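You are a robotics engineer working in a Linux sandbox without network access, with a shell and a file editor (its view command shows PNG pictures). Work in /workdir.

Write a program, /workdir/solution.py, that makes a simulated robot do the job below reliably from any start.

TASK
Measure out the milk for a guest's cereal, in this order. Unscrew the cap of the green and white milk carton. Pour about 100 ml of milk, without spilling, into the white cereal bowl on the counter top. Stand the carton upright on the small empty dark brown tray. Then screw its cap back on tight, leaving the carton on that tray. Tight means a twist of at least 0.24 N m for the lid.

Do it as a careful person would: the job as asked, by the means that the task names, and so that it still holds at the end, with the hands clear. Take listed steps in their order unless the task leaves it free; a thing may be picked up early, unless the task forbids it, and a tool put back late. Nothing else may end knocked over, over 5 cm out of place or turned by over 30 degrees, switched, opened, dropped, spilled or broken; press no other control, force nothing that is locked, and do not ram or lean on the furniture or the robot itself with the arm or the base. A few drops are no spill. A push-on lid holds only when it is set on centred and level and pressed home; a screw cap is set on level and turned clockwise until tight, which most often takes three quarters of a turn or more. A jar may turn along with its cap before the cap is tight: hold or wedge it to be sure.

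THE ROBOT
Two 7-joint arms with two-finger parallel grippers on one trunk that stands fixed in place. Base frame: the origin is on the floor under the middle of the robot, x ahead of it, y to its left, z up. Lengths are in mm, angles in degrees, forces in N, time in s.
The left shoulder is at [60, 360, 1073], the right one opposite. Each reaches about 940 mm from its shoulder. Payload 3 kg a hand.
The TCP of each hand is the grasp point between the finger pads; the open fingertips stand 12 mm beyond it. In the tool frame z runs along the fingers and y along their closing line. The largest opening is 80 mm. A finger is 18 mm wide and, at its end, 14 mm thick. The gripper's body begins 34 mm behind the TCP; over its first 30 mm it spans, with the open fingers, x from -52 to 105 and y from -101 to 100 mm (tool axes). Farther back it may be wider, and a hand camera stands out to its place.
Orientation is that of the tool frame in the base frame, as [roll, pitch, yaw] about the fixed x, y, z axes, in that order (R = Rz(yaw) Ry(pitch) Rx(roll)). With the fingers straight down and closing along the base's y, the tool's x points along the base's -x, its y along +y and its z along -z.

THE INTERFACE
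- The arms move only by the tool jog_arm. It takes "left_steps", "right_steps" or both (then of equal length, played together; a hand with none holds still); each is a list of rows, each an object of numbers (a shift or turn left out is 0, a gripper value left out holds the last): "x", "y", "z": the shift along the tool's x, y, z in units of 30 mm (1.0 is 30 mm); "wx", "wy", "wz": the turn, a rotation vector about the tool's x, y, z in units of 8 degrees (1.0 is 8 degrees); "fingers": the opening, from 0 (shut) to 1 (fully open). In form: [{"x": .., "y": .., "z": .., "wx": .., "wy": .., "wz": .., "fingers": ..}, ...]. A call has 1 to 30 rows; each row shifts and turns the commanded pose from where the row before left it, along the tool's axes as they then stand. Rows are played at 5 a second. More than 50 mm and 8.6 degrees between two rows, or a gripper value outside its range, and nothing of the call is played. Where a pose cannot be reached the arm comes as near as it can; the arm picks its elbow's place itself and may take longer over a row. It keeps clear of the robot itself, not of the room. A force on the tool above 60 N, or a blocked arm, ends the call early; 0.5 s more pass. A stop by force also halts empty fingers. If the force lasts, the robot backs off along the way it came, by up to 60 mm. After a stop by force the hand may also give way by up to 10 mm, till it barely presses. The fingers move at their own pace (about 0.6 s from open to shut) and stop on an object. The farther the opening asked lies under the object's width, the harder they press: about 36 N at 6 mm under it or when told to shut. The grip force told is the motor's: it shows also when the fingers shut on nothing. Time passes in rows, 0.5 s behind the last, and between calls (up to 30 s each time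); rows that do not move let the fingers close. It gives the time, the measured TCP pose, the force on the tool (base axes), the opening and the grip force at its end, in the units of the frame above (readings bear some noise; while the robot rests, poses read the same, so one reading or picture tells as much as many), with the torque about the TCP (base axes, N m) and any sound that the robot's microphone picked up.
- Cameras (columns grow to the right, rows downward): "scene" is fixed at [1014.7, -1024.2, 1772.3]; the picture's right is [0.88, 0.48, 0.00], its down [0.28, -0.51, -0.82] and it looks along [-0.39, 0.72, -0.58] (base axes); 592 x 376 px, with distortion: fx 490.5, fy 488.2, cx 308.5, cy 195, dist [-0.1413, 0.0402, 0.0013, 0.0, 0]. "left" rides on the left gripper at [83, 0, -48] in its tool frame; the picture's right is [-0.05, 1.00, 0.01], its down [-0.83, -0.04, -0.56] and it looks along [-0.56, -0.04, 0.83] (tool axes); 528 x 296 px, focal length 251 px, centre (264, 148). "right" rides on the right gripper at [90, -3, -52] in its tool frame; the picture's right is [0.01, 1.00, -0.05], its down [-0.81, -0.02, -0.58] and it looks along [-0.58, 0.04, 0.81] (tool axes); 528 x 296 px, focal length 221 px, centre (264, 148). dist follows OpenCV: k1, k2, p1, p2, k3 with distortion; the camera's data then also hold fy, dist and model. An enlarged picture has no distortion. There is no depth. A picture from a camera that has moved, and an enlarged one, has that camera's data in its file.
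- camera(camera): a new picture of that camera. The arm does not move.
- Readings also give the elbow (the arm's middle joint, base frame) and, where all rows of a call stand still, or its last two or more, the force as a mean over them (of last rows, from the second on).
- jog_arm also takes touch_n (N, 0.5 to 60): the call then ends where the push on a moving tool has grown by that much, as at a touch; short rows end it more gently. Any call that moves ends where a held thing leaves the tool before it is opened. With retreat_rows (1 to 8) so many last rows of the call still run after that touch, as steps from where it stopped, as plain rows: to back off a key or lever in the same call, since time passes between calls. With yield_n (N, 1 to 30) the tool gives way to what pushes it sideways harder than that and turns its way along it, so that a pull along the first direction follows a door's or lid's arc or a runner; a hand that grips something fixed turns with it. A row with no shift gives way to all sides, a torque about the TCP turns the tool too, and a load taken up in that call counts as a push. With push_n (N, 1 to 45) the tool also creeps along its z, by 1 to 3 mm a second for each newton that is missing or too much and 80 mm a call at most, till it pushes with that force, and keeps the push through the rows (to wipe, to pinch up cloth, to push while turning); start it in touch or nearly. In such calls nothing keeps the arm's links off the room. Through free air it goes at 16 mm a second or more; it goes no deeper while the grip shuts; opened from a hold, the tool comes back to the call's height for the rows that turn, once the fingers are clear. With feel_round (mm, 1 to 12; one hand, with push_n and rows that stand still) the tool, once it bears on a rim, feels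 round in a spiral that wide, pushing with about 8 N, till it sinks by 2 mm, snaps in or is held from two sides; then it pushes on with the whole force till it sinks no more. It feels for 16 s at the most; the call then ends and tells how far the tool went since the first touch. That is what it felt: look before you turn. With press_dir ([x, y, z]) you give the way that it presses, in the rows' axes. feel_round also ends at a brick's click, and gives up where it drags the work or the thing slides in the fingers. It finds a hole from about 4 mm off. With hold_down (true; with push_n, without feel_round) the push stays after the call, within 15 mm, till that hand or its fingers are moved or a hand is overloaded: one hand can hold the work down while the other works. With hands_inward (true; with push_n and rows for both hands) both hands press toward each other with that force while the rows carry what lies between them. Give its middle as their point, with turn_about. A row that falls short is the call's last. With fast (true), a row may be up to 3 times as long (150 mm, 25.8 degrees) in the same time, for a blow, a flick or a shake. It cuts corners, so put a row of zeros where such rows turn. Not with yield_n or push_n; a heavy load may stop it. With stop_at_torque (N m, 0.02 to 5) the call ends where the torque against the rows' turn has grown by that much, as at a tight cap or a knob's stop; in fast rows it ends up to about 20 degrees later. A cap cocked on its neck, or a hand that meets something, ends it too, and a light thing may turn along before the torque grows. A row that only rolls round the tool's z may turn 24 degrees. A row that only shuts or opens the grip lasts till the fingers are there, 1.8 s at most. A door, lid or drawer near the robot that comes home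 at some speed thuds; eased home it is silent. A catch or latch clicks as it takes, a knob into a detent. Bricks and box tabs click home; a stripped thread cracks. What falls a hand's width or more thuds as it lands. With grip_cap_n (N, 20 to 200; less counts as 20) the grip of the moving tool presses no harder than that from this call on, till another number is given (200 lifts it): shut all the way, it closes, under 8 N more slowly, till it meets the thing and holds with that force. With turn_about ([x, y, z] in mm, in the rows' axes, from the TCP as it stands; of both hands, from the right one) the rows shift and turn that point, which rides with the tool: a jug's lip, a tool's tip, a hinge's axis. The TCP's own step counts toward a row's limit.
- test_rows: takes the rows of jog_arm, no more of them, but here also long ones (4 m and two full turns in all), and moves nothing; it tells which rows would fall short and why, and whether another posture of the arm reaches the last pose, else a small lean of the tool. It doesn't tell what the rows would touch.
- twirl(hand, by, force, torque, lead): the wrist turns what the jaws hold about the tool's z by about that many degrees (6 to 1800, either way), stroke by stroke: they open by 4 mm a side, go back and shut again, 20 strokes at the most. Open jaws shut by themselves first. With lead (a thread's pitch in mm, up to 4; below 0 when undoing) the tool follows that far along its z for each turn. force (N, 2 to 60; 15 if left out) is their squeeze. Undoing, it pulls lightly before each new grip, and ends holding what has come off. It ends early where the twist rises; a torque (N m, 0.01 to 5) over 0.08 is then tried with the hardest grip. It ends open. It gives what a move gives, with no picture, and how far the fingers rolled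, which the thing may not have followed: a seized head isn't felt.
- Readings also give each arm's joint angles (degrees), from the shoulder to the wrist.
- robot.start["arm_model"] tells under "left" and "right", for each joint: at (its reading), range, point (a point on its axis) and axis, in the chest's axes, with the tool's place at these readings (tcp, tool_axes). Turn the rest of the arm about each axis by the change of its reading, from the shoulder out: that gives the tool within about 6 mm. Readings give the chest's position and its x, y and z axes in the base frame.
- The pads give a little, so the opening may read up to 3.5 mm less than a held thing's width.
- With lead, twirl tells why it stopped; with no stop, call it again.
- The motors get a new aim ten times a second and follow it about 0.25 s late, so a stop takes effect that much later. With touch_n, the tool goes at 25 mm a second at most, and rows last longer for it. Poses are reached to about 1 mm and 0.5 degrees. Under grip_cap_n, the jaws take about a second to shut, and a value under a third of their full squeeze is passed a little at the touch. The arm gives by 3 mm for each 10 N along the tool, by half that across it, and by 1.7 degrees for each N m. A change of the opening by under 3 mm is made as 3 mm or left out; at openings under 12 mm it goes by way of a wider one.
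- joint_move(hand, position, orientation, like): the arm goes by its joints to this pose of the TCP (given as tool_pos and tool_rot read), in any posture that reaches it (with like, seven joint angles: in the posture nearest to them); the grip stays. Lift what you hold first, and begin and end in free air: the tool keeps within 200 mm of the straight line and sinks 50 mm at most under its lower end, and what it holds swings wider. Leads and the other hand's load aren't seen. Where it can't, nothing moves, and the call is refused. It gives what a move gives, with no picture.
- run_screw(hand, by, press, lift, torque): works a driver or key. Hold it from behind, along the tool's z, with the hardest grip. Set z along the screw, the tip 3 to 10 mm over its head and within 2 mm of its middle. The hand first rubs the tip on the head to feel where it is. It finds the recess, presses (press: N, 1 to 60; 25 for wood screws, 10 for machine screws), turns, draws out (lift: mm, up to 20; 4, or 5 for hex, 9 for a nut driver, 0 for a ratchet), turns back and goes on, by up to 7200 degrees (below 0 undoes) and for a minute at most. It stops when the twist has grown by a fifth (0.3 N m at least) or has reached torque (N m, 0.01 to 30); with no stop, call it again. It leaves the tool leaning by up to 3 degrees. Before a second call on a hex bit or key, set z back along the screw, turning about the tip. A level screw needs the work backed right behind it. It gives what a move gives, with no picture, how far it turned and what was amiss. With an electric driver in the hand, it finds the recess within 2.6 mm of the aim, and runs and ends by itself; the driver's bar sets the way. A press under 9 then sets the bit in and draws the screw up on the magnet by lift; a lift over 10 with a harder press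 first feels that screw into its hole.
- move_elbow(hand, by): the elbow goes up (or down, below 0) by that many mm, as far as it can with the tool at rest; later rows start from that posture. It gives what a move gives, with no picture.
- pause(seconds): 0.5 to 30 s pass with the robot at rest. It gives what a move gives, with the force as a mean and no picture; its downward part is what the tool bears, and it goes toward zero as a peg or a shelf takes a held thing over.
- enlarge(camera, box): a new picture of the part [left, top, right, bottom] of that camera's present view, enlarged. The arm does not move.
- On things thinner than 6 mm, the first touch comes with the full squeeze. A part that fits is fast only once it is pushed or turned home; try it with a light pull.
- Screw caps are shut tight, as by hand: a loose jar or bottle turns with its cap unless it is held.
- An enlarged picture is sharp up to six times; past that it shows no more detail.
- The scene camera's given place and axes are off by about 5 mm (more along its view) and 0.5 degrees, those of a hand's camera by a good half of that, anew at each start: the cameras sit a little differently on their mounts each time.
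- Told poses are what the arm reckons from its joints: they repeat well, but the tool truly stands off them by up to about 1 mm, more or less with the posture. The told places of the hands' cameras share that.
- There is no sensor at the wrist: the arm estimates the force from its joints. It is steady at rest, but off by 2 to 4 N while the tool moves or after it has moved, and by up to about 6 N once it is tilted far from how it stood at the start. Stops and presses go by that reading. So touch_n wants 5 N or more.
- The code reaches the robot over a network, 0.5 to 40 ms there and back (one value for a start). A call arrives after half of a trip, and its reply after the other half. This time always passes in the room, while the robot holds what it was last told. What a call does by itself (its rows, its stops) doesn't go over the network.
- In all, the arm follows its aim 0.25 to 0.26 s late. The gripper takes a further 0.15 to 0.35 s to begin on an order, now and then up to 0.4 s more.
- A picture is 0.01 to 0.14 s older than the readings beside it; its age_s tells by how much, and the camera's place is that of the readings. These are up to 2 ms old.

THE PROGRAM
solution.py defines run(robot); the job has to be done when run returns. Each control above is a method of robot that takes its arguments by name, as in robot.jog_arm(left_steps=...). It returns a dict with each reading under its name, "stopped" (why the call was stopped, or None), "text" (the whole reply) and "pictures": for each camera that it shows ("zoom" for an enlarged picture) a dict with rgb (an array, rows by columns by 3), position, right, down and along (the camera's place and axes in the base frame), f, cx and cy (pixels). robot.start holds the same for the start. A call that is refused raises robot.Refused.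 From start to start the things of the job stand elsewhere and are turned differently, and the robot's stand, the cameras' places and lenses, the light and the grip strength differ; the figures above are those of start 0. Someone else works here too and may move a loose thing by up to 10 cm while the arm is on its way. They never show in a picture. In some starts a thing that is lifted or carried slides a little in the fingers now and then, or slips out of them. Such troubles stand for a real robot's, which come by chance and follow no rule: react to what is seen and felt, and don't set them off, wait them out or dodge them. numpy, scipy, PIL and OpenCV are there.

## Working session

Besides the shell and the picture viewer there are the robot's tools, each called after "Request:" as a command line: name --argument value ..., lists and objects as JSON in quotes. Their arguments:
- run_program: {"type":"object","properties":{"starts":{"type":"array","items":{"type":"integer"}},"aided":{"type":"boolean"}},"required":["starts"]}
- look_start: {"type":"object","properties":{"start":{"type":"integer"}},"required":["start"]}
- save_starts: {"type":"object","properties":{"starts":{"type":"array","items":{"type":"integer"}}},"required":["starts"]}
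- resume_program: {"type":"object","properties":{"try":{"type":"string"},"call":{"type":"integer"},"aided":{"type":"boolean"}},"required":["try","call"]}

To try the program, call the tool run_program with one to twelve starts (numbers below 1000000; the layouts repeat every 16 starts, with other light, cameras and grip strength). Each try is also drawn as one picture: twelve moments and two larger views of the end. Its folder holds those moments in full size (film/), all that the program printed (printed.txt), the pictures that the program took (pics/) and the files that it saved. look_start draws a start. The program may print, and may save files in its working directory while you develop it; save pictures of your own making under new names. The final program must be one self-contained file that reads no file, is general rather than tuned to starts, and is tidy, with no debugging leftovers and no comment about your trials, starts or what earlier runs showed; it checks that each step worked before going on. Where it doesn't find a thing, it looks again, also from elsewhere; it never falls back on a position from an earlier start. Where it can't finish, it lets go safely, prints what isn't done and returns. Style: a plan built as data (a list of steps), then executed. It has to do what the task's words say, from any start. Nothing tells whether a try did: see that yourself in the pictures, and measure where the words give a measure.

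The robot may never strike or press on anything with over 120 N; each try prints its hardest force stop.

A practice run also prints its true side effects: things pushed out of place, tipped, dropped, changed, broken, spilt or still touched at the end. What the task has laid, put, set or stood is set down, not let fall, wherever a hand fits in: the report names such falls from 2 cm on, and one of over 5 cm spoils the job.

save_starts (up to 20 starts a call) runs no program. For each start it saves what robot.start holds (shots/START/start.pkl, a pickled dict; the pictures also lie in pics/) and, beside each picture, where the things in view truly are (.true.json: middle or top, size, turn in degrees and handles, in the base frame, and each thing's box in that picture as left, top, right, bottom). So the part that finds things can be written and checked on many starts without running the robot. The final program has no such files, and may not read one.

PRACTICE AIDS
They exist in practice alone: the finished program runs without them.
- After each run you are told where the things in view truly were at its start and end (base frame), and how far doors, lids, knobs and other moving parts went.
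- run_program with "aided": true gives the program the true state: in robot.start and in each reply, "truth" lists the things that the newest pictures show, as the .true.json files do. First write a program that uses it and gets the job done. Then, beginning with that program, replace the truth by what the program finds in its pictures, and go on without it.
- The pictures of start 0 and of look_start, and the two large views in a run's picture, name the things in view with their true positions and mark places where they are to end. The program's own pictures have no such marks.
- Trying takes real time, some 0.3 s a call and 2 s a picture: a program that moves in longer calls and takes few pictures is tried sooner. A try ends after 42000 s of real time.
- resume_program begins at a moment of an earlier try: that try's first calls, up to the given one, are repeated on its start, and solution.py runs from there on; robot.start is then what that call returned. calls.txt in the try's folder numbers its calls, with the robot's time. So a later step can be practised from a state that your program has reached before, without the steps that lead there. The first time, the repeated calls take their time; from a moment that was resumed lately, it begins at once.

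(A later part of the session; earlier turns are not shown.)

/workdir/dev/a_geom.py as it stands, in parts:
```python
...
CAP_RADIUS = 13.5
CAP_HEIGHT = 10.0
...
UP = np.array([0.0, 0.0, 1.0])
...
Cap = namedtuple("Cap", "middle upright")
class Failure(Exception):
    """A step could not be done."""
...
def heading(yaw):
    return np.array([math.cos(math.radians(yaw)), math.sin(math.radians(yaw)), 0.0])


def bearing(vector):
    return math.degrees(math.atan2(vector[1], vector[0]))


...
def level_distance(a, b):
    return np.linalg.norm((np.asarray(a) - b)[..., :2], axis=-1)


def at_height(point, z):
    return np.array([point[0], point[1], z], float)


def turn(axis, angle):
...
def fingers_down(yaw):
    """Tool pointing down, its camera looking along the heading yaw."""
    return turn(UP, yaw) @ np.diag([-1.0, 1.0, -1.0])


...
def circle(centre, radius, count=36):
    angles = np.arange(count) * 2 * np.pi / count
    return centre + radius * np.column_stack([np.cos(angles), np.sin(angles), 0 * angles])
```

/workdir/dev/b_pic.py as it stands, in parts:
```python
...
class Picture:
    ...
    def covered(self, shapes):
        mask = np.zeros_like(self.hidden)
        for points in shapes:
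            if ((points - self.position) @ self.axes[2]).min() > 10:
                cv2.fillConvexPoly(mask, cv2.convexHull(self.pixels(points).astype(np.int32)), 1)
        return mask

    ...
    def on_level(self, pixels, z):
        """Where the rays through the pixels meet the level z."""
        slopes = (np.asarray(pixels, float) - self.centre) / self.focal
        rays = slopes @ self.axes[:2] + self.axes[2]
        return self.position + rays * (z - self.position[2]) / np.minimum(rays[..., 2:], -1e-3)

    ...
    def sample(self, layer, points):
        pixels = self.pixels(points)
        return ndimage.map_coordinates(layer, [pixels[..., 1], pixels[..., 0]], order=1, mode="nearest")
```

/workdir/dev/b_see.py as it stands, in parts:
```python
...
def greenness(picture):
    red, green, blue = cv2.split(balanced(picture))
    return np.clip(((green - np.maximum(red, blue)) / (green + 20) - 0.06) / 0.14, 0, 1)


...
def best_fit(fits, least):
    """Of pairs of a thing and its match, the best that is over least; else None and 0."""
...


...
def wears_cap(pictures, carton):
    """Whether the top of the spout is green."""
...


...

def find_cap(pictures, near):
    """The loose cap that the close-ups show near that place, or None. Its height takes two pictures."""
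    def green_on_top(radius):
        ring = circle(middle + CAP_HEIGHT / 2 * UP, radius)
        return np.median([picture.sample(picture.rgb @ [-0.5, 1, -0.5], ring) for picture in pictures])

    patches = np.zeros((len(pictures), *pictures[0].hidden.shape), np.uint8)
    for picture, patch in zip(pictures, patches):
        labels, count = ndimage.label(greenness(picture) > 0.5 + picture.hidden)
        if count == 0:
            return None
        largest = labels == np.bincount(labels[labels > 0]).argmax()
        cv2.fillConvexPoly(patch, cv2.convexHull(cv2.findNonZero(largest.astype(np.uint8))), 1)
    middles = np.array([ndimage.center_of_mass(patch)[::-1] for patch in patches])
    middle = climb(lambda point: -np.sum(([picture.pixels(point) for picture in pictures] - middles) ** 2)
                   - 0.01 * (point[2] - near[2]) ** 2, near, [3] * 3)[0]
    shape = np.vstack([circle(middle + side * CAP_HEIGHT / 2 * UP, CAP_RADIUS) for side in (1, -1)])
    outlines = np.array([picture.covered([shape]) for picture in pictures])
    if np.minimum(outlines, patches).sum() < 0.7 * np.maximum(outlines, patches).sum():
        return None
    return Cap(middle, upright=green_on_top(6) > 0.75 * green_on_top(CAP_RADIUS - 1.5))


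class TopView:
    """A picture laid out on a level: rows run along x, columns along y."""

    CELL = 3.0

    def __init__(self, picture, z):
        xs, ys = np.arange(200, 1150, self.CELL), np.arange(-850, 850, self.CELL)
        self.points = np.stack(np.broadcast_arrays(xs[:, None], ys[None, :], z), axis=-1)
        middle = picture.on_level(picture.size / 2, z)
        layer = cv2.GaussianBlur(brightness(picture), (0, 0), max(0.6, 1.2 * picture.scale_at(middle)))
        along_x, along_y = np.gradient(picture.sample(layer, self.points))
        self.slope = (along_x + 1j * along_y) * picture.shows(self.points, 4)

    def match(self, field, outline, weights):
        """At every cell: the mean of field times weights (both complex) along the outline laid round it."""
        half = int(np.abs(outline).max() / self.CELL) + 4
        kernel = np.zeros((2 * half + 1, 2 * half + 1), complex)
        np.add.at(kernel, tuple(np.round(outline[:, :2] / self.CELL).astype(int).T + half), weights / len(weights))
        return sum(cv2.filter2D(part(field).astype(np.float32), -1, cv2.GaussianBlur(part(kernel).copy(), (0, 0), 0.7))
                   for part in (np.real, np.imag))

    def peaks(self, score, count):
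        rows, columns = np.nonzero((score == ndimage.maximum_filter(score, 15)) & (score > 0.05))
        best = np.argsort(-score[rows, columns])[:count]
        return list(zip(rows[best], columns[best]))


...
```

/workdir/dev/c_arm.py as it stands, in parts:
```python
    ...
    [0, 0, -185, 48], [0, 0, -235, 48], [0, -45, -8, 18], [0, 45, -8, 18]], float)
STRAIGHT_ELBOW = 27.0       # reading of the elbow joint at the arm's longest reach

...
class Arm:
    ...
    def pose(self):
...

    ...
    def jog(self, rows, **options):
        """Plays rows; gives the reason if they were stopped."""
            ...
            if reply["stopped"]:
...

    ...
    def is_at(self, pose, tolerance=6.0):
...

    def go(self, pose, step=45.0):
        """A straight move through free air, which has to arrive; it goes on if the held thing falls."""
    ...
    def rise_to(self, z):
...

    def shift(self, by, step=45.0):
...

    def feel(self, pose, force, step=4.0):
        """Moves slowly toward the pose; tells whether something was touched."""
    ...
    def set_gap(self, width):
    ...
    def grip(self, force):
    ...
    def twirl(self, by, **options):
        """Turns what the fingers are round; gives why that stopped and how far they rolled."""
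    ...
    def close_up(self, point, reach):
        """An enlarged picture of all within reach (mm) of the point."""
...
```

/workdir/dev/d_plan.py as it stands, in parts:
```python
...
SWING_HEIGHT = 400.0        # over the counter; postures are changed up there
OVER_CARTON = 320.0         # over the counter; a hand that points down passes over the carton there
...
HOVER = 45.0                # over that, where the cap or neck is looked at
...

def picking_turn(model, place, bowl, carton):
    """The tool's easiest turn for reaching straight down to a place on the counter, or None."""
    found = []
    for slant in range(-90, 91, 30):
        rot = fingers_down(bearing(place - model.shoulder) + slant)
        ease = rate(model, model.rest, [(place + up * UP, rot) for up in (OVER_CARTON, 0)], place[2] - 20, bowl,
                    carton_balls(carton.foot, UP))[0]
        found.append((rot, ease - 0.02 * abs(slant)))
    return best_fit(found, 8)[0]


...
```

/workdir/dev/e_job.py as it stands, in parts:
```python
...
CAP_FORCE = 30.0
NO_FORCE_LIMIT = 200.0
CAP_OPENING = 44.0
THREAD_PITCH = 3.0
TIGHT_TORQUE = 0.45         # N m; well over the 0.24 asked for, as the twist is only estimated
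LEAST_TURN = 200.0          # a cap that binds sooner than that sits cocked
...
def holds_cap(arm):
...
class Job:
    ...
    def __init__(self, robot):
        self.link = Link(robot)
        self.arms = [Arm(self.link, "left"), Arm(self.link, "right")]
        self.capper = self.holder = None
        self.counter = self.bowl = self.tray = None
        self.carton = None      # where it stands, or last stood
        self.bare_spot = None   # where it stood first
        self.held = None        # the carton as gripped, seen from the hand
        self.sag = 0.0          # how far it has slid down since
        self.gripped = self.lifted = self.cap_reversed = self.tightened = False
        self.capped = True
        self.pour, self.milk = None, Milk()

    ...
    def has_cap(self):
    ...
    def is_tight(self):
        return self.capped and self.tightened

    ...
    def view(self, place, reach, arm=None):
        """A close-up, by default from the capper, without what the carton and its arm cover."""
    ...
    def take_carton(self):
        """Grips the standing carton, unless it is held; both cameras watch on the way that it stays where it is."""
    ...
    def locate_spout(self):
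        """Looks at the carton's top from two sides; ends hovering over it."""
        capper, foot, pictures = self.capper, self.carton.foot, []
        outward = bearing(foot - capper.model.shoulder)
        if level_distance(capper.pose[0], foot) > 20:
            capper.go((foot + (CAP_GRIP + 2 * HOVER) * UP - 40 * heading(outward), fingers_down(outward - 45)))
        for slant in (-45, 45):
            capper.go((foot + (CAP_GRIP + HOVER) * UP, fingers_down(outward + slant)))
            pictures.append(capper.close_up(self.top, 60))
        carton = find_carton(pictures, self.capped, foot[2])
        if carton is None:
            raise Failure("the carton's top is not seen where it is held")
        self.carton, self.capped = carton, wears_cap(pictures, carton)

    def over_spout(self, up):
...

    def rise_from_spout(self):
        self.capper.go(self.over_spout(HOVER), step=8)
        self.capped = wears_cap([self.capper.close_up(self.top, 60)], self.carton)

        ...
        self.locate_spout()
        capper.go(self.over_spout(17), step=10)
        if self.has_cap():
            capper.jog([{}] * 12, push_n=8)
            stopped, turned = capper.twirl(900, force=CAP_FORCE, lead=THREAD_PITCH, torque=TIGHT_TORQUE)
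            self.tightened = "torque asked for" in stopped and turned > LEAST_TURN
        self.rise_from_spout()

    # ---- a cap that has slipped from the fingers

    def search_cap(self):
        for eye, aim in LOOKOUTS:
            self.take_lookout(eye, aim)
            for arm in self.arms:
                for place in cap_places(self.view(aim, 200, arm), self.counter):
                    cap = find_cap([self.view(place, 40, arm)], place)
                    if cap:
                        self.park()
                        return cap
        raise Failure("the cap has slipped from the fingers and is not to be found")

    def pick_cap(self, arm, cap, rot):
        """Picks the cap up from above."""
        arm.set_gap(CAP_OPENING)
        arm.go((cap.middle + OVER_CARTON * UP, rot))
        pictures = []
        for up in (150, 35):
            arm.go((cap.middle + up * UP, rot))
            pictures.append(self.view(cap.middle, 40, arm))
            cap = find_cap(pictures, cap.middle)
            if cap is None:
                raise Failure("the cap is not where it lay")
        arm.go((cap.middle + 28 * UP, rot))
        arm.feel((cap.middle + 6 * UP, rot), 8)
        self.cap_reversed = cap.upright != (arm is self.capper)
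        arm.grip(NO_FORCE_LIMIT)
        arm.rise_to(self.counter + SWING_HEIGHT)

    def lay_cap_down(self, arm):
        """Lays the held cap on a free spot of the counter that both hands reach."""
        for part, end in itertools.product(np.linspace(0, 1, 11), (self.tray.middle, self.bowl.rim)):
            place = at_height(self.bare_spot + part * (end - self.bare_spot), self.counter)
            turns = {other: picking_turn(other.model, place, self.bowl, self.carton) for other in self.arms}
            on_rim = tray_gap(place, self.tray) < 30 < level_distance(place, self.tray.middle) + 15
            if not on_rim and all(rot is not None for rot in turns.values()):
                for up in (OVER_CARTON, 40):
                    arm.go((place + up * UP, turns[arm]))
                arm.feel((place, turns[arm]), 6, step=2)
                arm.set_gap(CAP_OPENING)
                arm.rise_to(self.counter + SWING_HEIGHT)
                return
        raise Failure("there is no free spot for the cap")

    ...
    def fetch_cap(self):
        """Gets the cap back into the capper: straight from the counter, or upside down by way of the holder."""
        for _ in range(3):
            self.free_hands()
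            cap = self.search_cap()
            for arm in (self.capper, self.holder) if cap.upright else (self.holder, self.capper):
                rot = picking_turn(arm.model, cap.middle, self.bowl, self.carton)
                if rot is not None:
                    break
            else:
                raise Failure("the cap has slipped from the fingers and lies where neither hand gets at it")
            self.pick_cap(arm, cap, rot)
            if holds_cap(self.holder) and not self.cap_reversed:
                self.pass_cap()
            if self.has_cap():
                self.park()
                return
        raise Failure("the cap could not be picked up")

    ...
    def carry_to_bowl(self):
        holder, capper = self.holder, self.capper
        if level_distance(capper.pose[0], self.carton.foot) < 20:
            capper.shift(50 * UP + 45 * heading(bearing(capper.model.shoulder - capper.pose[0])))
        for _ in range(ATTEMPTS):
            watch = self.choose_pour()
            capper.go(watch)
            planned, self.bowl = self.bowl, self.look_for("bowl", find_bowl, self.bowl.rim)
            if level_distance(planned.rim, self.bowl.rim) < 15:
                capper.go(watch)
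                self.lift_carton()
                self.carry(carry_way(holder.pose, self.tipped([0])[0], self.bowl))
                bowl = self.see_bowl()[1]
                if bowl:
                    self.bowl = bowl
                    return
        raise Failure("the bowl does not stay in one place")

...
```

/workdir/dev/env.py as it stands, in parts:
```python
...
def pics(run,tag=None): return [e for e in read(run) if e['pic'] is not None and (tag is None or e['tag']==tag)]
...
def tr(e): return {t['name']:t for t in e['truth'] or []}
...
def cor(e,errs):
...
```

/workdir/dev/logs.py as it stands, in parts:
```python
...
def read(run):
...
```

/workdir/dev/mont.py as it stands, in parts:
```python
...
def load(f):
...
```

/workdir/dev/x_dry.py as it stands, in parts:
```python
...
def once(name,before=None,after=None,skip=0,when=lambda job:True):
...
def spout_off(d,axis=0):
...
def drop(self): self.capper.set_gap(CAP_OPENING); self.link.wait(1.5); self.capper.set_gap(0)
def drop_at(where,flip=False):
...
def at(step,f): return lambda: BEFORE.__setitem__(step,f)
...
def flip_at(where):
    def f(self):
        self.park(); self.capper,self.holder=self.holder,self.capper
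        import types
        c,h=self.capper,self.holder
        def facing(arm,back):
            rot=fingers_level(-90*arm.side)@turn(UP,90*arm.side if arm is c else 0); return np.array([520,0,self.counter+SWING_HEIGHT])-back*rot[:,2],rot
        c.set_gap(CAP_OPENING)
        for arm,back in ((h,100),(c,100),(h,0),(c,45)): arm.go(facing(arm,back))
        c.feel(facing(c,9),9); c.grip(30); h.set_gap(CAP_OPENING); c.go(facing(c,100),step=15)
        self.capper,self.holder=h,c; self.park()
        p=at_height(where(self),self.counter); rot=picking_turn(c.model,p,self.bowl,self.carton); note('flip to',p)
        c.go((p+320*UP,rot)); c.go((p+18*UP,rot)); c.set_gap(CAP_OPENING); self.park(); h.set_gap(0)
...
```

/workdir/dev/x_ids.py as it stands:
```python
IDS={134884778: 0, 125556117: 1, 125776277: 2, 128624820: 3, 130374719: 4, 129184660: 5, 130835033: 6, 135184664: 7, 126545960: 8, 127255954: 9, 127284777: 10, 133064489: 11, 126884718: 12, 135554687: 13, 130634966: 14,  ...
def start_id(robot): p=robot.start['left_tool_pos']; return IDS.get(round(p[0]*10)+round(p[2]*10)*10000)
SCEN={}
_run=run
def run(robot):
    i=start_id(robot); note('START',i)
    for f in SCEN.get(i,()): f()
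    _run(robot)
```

View /workdir/pics/m.png

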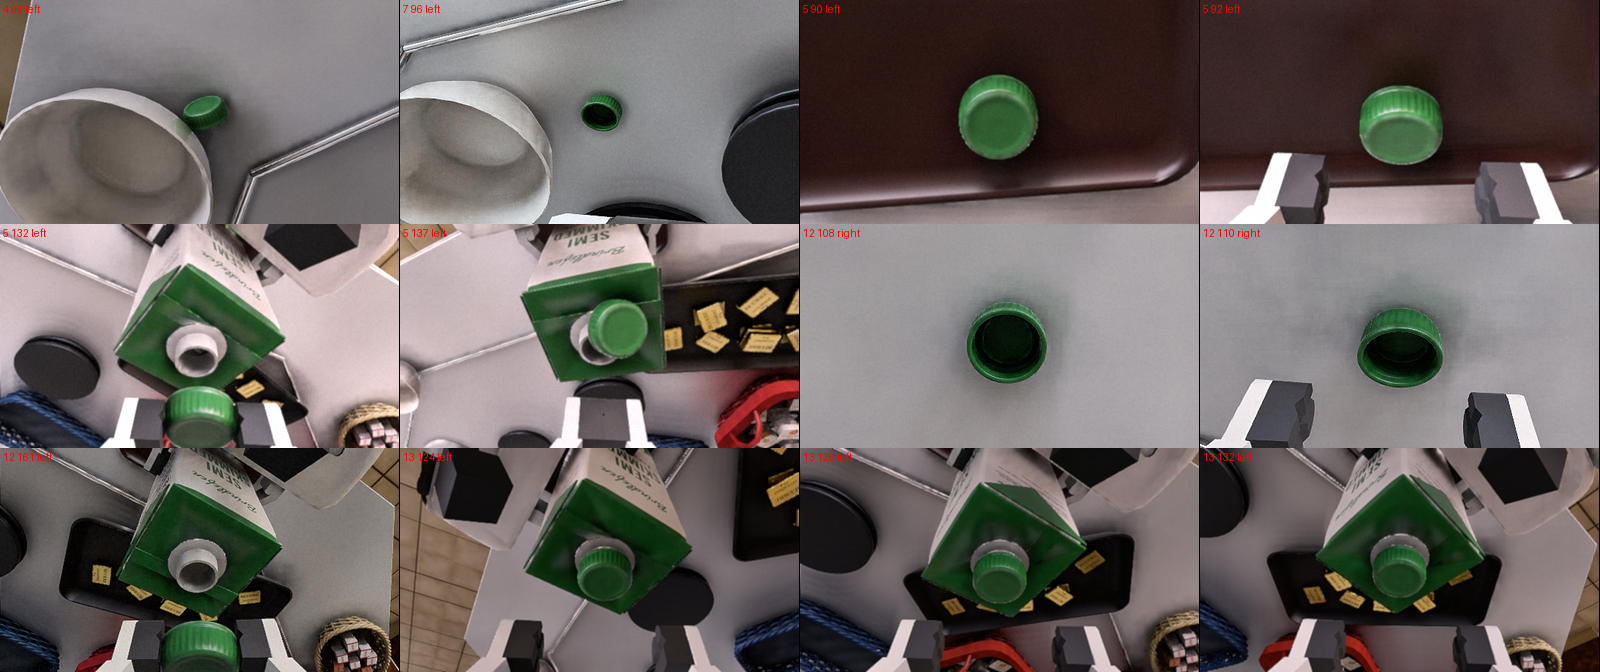

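```bash
cd /workdir && python3 - <<'E'
def rep(a,b):
    global s
    assert s.count(a)==1,(s.count(a),a); s=s.replace(a,b)
def cut(a,b,new):
    global s
    i=s.index(a); j=s.index(b,i); s=s[:i]+new+s[j:]
p='dev/b_see.py'; s=open(p).read()
cut('def find_cap(','class TopView','''def find_cap(picture, floor):
    """The loose cap that a close-up shows lying at the height floor, or None."""
    def place_of(mask):
        return picture.on_level(ndimage.center_of_mass(mask)[::-1], floor + CAP_HEIGHT / 2)

    def outline(middle):
        return picture.covered([np.vstack([circle(middle + side * CAP_HEIGHT / 2 * UP, CAP_RADIUS) for side in (1, -1)])])

    labels, count = ndimage.label(greenness(picture) > 0.5 + picture.hidden)
    if count == 0:
        return None
    patch = (labels == np.bincount(labels[labels > 0]).argmax()).astype(np.uint8)
    cv2.fillConvexPoly(patch, cv2.convexHull(cv2.findNonZero(patch)), 1)
    rough = place_of(patch)
    if np.minimum(outline(rough), patch).sum() < 0.7 * np.maximum(outline(rough), patch).sum():
        return None
    middle = 2 * rough - place_of(outline(rough))
    inner, outer = (np.median(picture.sample(picture.rgb @ [-0.5, 1, -0.5], circle(middle + CAP_HEIGHT / 2 * UP, radius)))
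                    for radius in (6, CAP_RADIUS - 1.5))
    return Cap(middle, upright=inner > 0.75 * outer)


''')
open(p,'w').write(s)
p='dev/d_plan.py'; s=open(p).read()
rep('''def picking_turn(model, place, bowl, carton):
    """The tool's easiest turn for reaching straight down to a place on the counter, or None."""''','''def picking_turn(model, place, lean, bowl, carton):
    """The tool's easiest turn for reaching down to a place on the counter with that lean, or None."""''')
rep("rot = fingers_down(bearing(place - model.shoulder) + slant)\n","rot = fingers_down(bearing(place - model.shoulder) + slant) @ turn([0, -1, 0], lean)\n")
rep("for up in (OVER_CARTON, 0)], place[2] - 20, bowl,","for up in (OVER_CARTON, 7)], place[2] - 20, bowl,")
rep("return best_fit(found, 8)[0]","return best_fit(found, 4)[0]")
open(p,'w').write(s)
p='dev/c_arm.py'; s=open(p).read()
rep("STRAIGHT_ELBOW = 27.0 ","FINGERTIPS = 12.0           # beyond the TCP\nSTRAIGHT_ELBOW = 27.0 ")
open(p,'w').write(s)
p='dev/e_job.py'; s=open(p).read()
cut('    def rise_from_spout(self):','    # ---- a cap that has slipped','''    def leave_spout(self):
        """Rises from the spout, moves aside, and looks whether the cap is on."""
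        capper = self.capper
        capper.go(self.over_spout(HOVER), step=8)
        capper.shift(50 * UP + 45 * heading(bearing(capper.model.shoulder - self.carton.foot)))
        self.capped = wears_cap([capper.close_up(self.top, 60)], self.carton)

    def reach_round_cap(self):
        capper = self.capper
        capper.set_gap(CAP_OPENING)
        capper.go(self.over_spout(18), step=15)
        capper.feel(self.over_spout(0), 9)
        if not capper.is_at(self.over_spout(0), 2.5):
            raise Failure("the fingers did not get round the cap")

    def seat_cap(self):
        """Presses the held cap on the neck; if it stays up on the rim, feels round for its seat."""
        capper = self.capper
        capper.go(self.over_spout(17), step=10)
        capper.jog([{}] * 12, push_n=8)
        if capper.pose[0][2] > self.over_spout(5)[0][2]:
            capper.jog([{}] * 12, push_n=8, feel_round=5)

    def turn_cap(self, by):
        """Turns the cap, clockwise till it binds, or (below 0) till it comes off."""
        options = dict(lead=THREAD_PITCH, torque=TIGHT_TORQUE) if by > 0 else dict(lead=-THREAD_PITCH / 3)
        stopped, turned = self.capper.twirl(by, force=CAP_FORCE, **options)
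        self.capped, self.bound = "come off" not in stopped, "torque asked for" in stopped
        self.turned = max(self.turned + turned, 0.0) * self.capped

    def unscrew_cap(self):
        self.take_carton()
        self.locate_spout()
        if self.capped:
            self.reach_round_cap()
            self.turn_cap(-1080)
        if self.capped:
            self.turn_cap(180)      # frees a cap that is jammed at the start of its thread
        self.leave_spout()

    def screw_cap_on(self):
        """Sets the cap on the neck and turns it tight; one that has bound too soon is taken off first."""
        if self.capped and self.bound:
            self.unscrew_cap()
        if not (self.capped or self.has_cap()):
            self.fetch_cap()
        self.take_carton()
        self.locate_spout()
        if self.has_cap():
            self.seat_cap()
        elif self.capped:
            self.reach_round_cap()
        if self.capped or self.has_cap():
            self.turn_cap(900)
        self.leave_spout()

''')
rep("self.gripped = self.lifted = self.cap_reversed = self.tightened = False\n        self.capped = True\n","""self.gripped = self.lifted = False
        self.capped = True
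        self.turned = 0.0       # how far the cap has been screwed on ...
        self.bound = False      # ... and whether it took the full twist then
        self.cap_lean = 0.0     # of the hand that picked the cap off the counter
        self.cap_awry = False   # held so that it can't go on the neck
""")
rep("return self.capped and self.tightened","return self.capped and self.bound and self.turned > LEAST_TURN")
rep("cap = find_cap([self.view(place, 40, arm)], place)","cap = find_cap(self.view(place, 40, arm), self.counter)")
cut('    def pick_cap(','    def lay_cap_down','''    def pick_cap(self, cap):
        """Picks the cap up from above, with the hand and the lean that suit best; finds its height by touch."""
        arms = (self.capper, self.holder) if cap.upright else (self.holder, self.capper)
        for self.cap_lean, arm in itertools.product((0, 18), arms):
            rot = picking_turn(arm.model, cap.middle, self.cap_lean, self.bowl, self.carton)
            if rot is not None:
                break
        else:
            raise Failure("the cap has slipped from the fingers and lies where neither hand gets at it")
        arm.set_gap(CAP_OPENING)
        for up in (OVER_CARTON, 60):
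            arm.go((cap.middle + up * UP, rot))
        picture = self.view(cap.middle, 40, arm)
        cap = find_cap(picture, self.counter)
        if cap is None:
            raise Failure("the cap is not where it lay")
        arm.go((cap.middle + 28 * UP, rot))
        arm.feel((cap.middle - 8 * UP, rot), 6, step=1.5)
        height = arm.pose[0][2]
        cap = find_cap(picture, height - FINGERTIPS) or cap
        arm.go((at_height(cap.middle, height + 1), rot))
        self.cap_awry = self.cap_lean > 0 or cap.upright != (arm is self.capper)
        arm.grip(NO_FORCE_LIMIT)
        arm.rise_to(self.counter + SWING_HEIGHT)

''')
rep('''            turns = {other: picking_turn(other.model, place, self.bowl, self.carton) for other in self.arms}
''','''            turns = [picking_turn(other.model, place, lean, self.bowl, self.carton)
                     for other, lean in ((arm, self.cap_lean), (self.capper, 0), (self.holder, 0))]
''')
rep("for rot in turns.values()","for rot in turns")
s=s.replace("turns[arm]","turns[0]")
cut('            cap = self.search_cap()','            if holds_cap(self.holder) and not','            self.pick_cap(self.search_cap())\n')
s=s.replace("cap_reversed","cap_awry")
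rep('''        if level_distance(capper.pose[0], self.carton.foot) < 20:
            capper.shift(50 * UP + 45 * heading(bearing(capper.model.shoulder - capper.pose[0])))
''','')
rep('''        if level_distance(capper.pose[0], foot) > 20:
            capper.go((foot''','''        capper.go((foot''')
open(p,'w').write(s)
p='dev/x_dry.py'; s=open(p).read()
rep("picking_turn(c.model,p,self.bowl","picking_turn(c.model,p,0,self.bowl")
s+='''def drop_on_neck():
    def f(self): self.capper.go(self.over_spout(30),step=8); drop(self)
    once('leave_spout',before=f)
'''
open(p,'w').write(s)
E
cat > /tmp/t.py <<'E'
exec(open('/workdir/dev/env.py').read())
def state(run,step): return pickle.load(open(f'/workdir/runs/{run}/state_{step}.pkl','rb'))
for s in (112,104):
    run=f'014_start{s}'; st=state(run,'unscrew_cap')
    for e in pics(run,'near'):
        t=tr(e)['lid']; print(t['centre'],t['tilt'],find_cap(cor(e,st['lens']),t['centre'][2]-5))
for run,ns,z in (('016_start5',(90,92),876.5),('016_start12',(108,110,125,127),881.5)):
    st=state(run,'unscrew_cap')
    for e in pics(run):
        if e['n'] in ns: print(e['n'],find_cap(cor(e,st['lens']),z))
E
python3 /tmp/t.py
cat > dev/x_s1.py <<'E'
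SCEN={7:[dry,spout_off(-5)],4:[dry,spout_off(4,1)],
 5:[dry,at('stand_on_tray',drop_at(lambda j:j.tray.middle+[20,10,0]))],
 6:[dry,at('stand_on_tray',drop_at(lambda j:np.array([573,52,0.])))],
 12:[dry,at('screw_cap_on',flip_at(lambda j:j.bare_spot+[30,0,0]))],
 13:[dry,drop_on_neck]}
E
dev/build.sh dbg.py x_ids.py x_dry.py x_s1.py
```

```text
[581.0, 83.0, 889.0] 180 Cap(middle=array([580.9,  79. , 889. ]), upright=np.False_)
[577.0, 93.0, 889.0] 0 Cap(middle=array([577.7,  91.9, 889. ]), upright=np.True_)
[642.0, 130.0, 885.0] 0 Cap(middle=array([641.6, 130.1, 885. ]), upright=np.True_)
90 Cap(middle=array([588.7, 207.6, 881.5]), upright=np.True_)
92 Cap(middle=array([590.4, 207.6, 881.5]), upright=np.True_)
108 Cap(middle=array([586.6, -54.5, 886.5]), upright=np.False_)
110 Cap(middle=array([589. , -51.9, 886.5]), upright=np.False_)
125 Cap(middle=array([553.8, -71.8, 886.5]), upright=np.False_)
127 Cap(middle=array([556. , -69.1, 886.5]), upright=np.False_)
```

Request:
run_program --starts '[4,5,6,7,12,13]'

```text
start 4: the program ran to its end; ended at 485 s after 287 calls; force stops 0; side effects: open milk/cap is still touched; picture: runs/017_start4/film.png
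truly, at the start (base frame, mm): milk carton middle [569.0, -93.0, 989.0], turned -26.0 degrees; cereal bowl middle [613.0, -272.0, 900.0], turned -101.0 degrees; bill tray middle [607.0, 57.0, 880.0], turned -170.0 degrees; lid middle [569.0, -93.0, 1104.0], turned -26.0 degrees
truly, at the end (base frame, mm): milk carton middle [610.0, 58.0, 995.0], turned 11.0 degrees; cereal bowl middle [613.0, -272.0, 900.0], turned -101.0 degrees; bill tray middle [607.0, 57.0, 880.0], turned -170.0 degrees; lid middle [421.0, 400.0, 1304.0], turned 179.0 degrees
truly, parts that move: single dispenser knob turns from 0 (shut) to 360 (open) degrees: -0 at the start, -0 to -0 on the way, -0 at the end; right dispenser knob turns from 0 (shut) to 360 (open) degrees: 0 at the start, 0 to 0 on the way, 0 at the end
Could not screw the cap on tight: the cap has slipped from the fingers and is not to be found.
Not done: screw the cap on tight; leave the carton, shut, on the tray

start 5: the program ran to its end; ended at 283 s after 163 calls; force stops 0; side effects: none; picture: runs/017_start5/film.png
truly, at the start (base frame, mm): milk carton middle [628.0, -59.0, 989.0], turned 22.0 degrees; cereal bowl middle [681.0, -272.0, 900.0], turned 126.0 degrees; bill tray middle [563.0, 199.0, 878.0], turned 81.0 degrees; lid middle [628.0, -59.0, 1103.0], turned 22.0 degrees
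truly, at the end (base frame, mm): milk carton middle [567.0, 200.0, 993.0], turned 83.0 degrees; cereal bowl middle [681.0, -272.0, 900.0], turned 126.0 degrees; bill tray middle [557.0, 192.0, 878.0], turned 82.0 degrees; lid middle [567.0, 200.0, 1107.0], turned 120.0 degrees; butter portion middle [746.0, 309.0, 895.0], turned -171.0 degrees; butter portion middle [746.0, 309.0, 884.0], turned -94.0 degrees; butter portion middle [776.0, 248.0, 884.0], turned -6.0 degrees; butter portion middle [751.0, 375.0, 884.0], turned 125.0 degrees; butter portion middle [803.0, 308.0, 884.0], turned -140.0 degrees; butter tray middle [790.0, 374.0, 888.0], turned -106.0 degrees; butter portion middle [809.0, 369.0, 906.0], turned -114.0 degrees; butter portion middle [809.0, 369.0, 895.0], turned -115.0 degrees; butter portion middle [770.0, 432.0, 884.0], turned -18.0 degrees; butter portion middle [809.0, 369.0, 884.0], turned 79.0 degrees; butter portion middle [831.0, 430.0, 895.0], turned -159.0 degrees
truly, parts that move: single dispenser knob turns from 0 (shut) to 360 (open) degrees: -0 at the start, -0 to -0 on the way, -0 at the end
Done, with about 100 ml of milk in the bowl.

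start 6: the program ran to its end; ended at 187 s after 107 calls; force stops 1, the hardest at 79 N; side effects: none; picture: runs/017_start6/film.png
truly, at the start (base frame, mm): milk carton middle [518.0, -52.0, 994.0], turned 36.0 degrees; cereal bowl middle [701.0, -19.0, 907.0], turned 179.0 degrees; bill tray middle [549.0, 172.0, 883.0], turned 95.0 degrees; lid middle [518.0, -52.0, 1108.0], turned 36.0 degrees
truly, at the end (base frame, mm): milk carton middle [549.0, 172.0, 998.0], turned 95.0 degrees; cereal bowl middle [701.0, -19.0, 907.0], turned 179.0 degrees; bill tray middle [549.0, 172.0, 883.0], turned 95.0 degrees; lid middle [549.0, 172.0, 1112.0], turned 147.0 degrees; butter portion middle [765.0, 260.0, 900.0], turned -140.0 degrees; butter portion middle [734.0, 319.0, 889.0], turned 157.0 degrees; butter portion middle [765.0, 260.0, 889.0], turned -62.0 degrees; butter portion middle [721.0, 378.0, 889.0], turned 14.0 degrees; butter tray middle [768.0, 339.0, 893.0], turned -74.0 degrees; butter portion middle [788.0, 345.0, 911.0], turned -83.0 degrees; butter portion middle [822.0, 224.0, 889.0], turned 25.0 degrees; butter portion middle [788.0, 345.0, 900.0], turned -84.0 degrees; butter portion middle [788.0, 345.0, 889.0], turned 110.0 degrees; butter portion middle [707.0, 446.0, 889.0], turned 139.0 degrees; butter portion middle [814.0, 290.0, 889.0], turned -108.0 degrees; butter portion middle [775.0, 408.0, 900.0], turned -127.0 degrees
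truly, parts that move: single dispenser knob turns from 0 (shut) to 360 (open) degrees: -0 at the start, -0 to -0 on the way, -0 at the end
Done, with about 100 ml of milk in the bowl.

start 7: the program ran to its end; ended at 181 s after 92 calls; force stops 0; side effects: none; picture: runs/017_start7/film.png
truly, at the start (base frame, mm): milk carton middle [579.0, -151.0, 1003.0], turned -6.0 degrees; cereal bowl middle [693.0, -372.0, 917.0], turned -30.0 degrees; bill tray middle [558.0, 281.0, 893.0], turned 99.0 degrees; lid middle [579.0, -151.0, 1118.0], turned -6.0 degrees
truly, at the end (base frame, mm): milk carton middle [564.0, 282.0, 1007.0], turned 9.0 degrees; cereal bowl middle [693.0, -372.0, 917.0], turned -30.0 degrees; bill tray middle [559.0, 280.0, 893.0], turned 99.0 degrees; lid middle [564.0, 282.0, 1122.0], turned 121.0 degrees; butter portion middle [757.0, 246.0, 899.0], turned 0.0 degrees; butter portion middle [759.0, 316.0, 899.0], turned 125.0 degrees; butter portion middle [756.0, 186.0, 899.0], turned 143.0 degrees; butter portion middle [772.0, 121.0, 910.0], turned -153.0 degrees; butter tray middle [794.0, 197.0, 903.0], turned -88.0 degrees; butter portion middle [772.0, 121.0, 899.0], turned -76.0 degrees; butter portion middle [814.0, 198.0, 921.0], turned -96.0 degrees; butter portion middle [816.0, 263.0, 910.0], turned -141.0 degrees; butter portion middle [814.0, 198.0, 910.0], turned -97.0 degrees; butter portion middle [816.0, 263.0, 899.0], turned 95.0 degrees; butter portion middle [814.0, 198.0, 899.0], turned 96.0 degrees; butter portion middle [826.0, 138.0, 899.0], turned -122.0 degrees
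truly, parts that move: single dispenser knob turns from 0 (shut) to 360 (open) degrees: -0 at the start, -0 to -0 on the way, -0 at the end
Done, with about 100 ml of milk in the bowl.

start 12: the program ran to its end; ended at 293 s after 155 calls; force stops 0; side effects: none; picture: runs/017_start12/film.png
truly, at the start (base frame, mm): milk carton middle [551.0, -54.0, 998.0], turned -144.0 degrees; cereal bowl middle [712.0, -358.0, 911.0], turned 174.0 degrees; bill tray middle [597.0, 207.0, 887.0], turned 87.0 degrees; lid middle [551.0, -54.0, 1112.0], turned -144.0 degrees
truly, at the end (base frame, mm): milk carton middle [604.0, 206.0, 1002.0], turned -92.0 degrees; cereal bowl middle [712.0, -358.0, 911.0], turned 174.0 degrees; bill tray middle [596.0, 207.0, 887.0], turned 87.0 degrees; lid middle [604.0, 206.0, 1116.0], turned -166.0 degrees; butter portion middle [771.0, 275.0, 893.0], turned 146.0 degrees; butter portion middle [790.0, 212.0, 905.0], turned -150.0 degrees; breakfast plate middle [607.0, 152.0, 767.0], turned -4.0 degrees; butter portion middle [790.0, 212.0, 893.0], turned -73.0 degrees; butter portion middle [768.0, 335.0, 893.0], turned 3.0 degrees; butter tray middle [808.0, 289.0, 897.0], turned -85.0 degrees; butter portion middle [828.0, 290.0, 916.0], turned -93.0 degrees; butter portion middle [828.0, 290.0, 905.0], turned -94.0 degrees; butter portion middle [767.0, 405.0, 893.0], turned 128.0 degrees; butter portion middle [828.0, 290.0, 893.0], turned 100.0 degrees; butter portion middle [839.0, 166.0, 893.0], turned 15.0 degrees; butter portion middle [843.0, 232.0, 893.0], turned -119.0 degrees
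truly, parts that move: single dispenser knob turns from 0 (shut) to 360 (open) degrees: -0 at the start, -0 to -0 on the way, -0 at the end
Done, with about 100 ml of milk in the bowl.

start 13: the program ran to its end; ended at 255 s after 120 calls; force stops 0; side effects: none; picture: runs/017_start13/film.png
truly, at the start (base frame, mm): milk carton middle [572.0, -123.0, 1000.0], turned -60.0 degrees; cereal bowl middle [624.0, -423.0, 911.0], turned 49.0 degrees; bill tray middle [580.0, 108.0, 889.0], turned -101.0 degrees; lid middle [572.0, -123.0, 1114.0], turned -60.0 degrees
truly, at the end (base frame, mm): milk carton middle [582.0, 109.0, 1004.0], turned -11.0 degrees; cereal bowl middle [624.0, -423.0, 911.0], turned 49.0 degrees; bill tray middle [581.0, 108.0, 889.0], turned -101.0 degrees; lid middle [582.0, 109.0, 1118.0], turned 104.0 degrees; butter portion middle [728.0, 245.0, 894.0], turned 34.0 degrees; butter portion middle [691.0, 305.0, 894.0], turned 159.0 degrees; breakfast plate middle [595.0, 95.0, 768.0], turned -75.0 degrees; butter portion middle [761.0, 195.0, 894.0], turned 177.0 degrees; breakfast plate middle [595.0, 95.0, 760.0], turned 137.0 degrees; breakfast plate middle [595.0, 95.0, 751.0], turned 112.0 degrees; breakfast plate middle [595.0, 95.0, 743.0], turned 179.0 degrees; butter tray middle [786.0, 226.0, 899.0], turned -54.0 degrees; butter portion middle [810.0, 150.0, 905.0], turned -119.0 degrees; butter portion middle [767.0, 293.0, 905.0], turned -107.0 degrees; butter portion middle [802.0, 237.0, 916.0], turned -62.0 degrees; butter portion middle [810.0, 150.0, 894.0], turned -42.0 degrees
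truly, parts that move: single dispenser knob turns from 0 (shut) to 360 (open) degrees: -0 at the start, -0 to -0 on the way, -0 at the end
Done, with about 100 ml of milk in the bowl.
```

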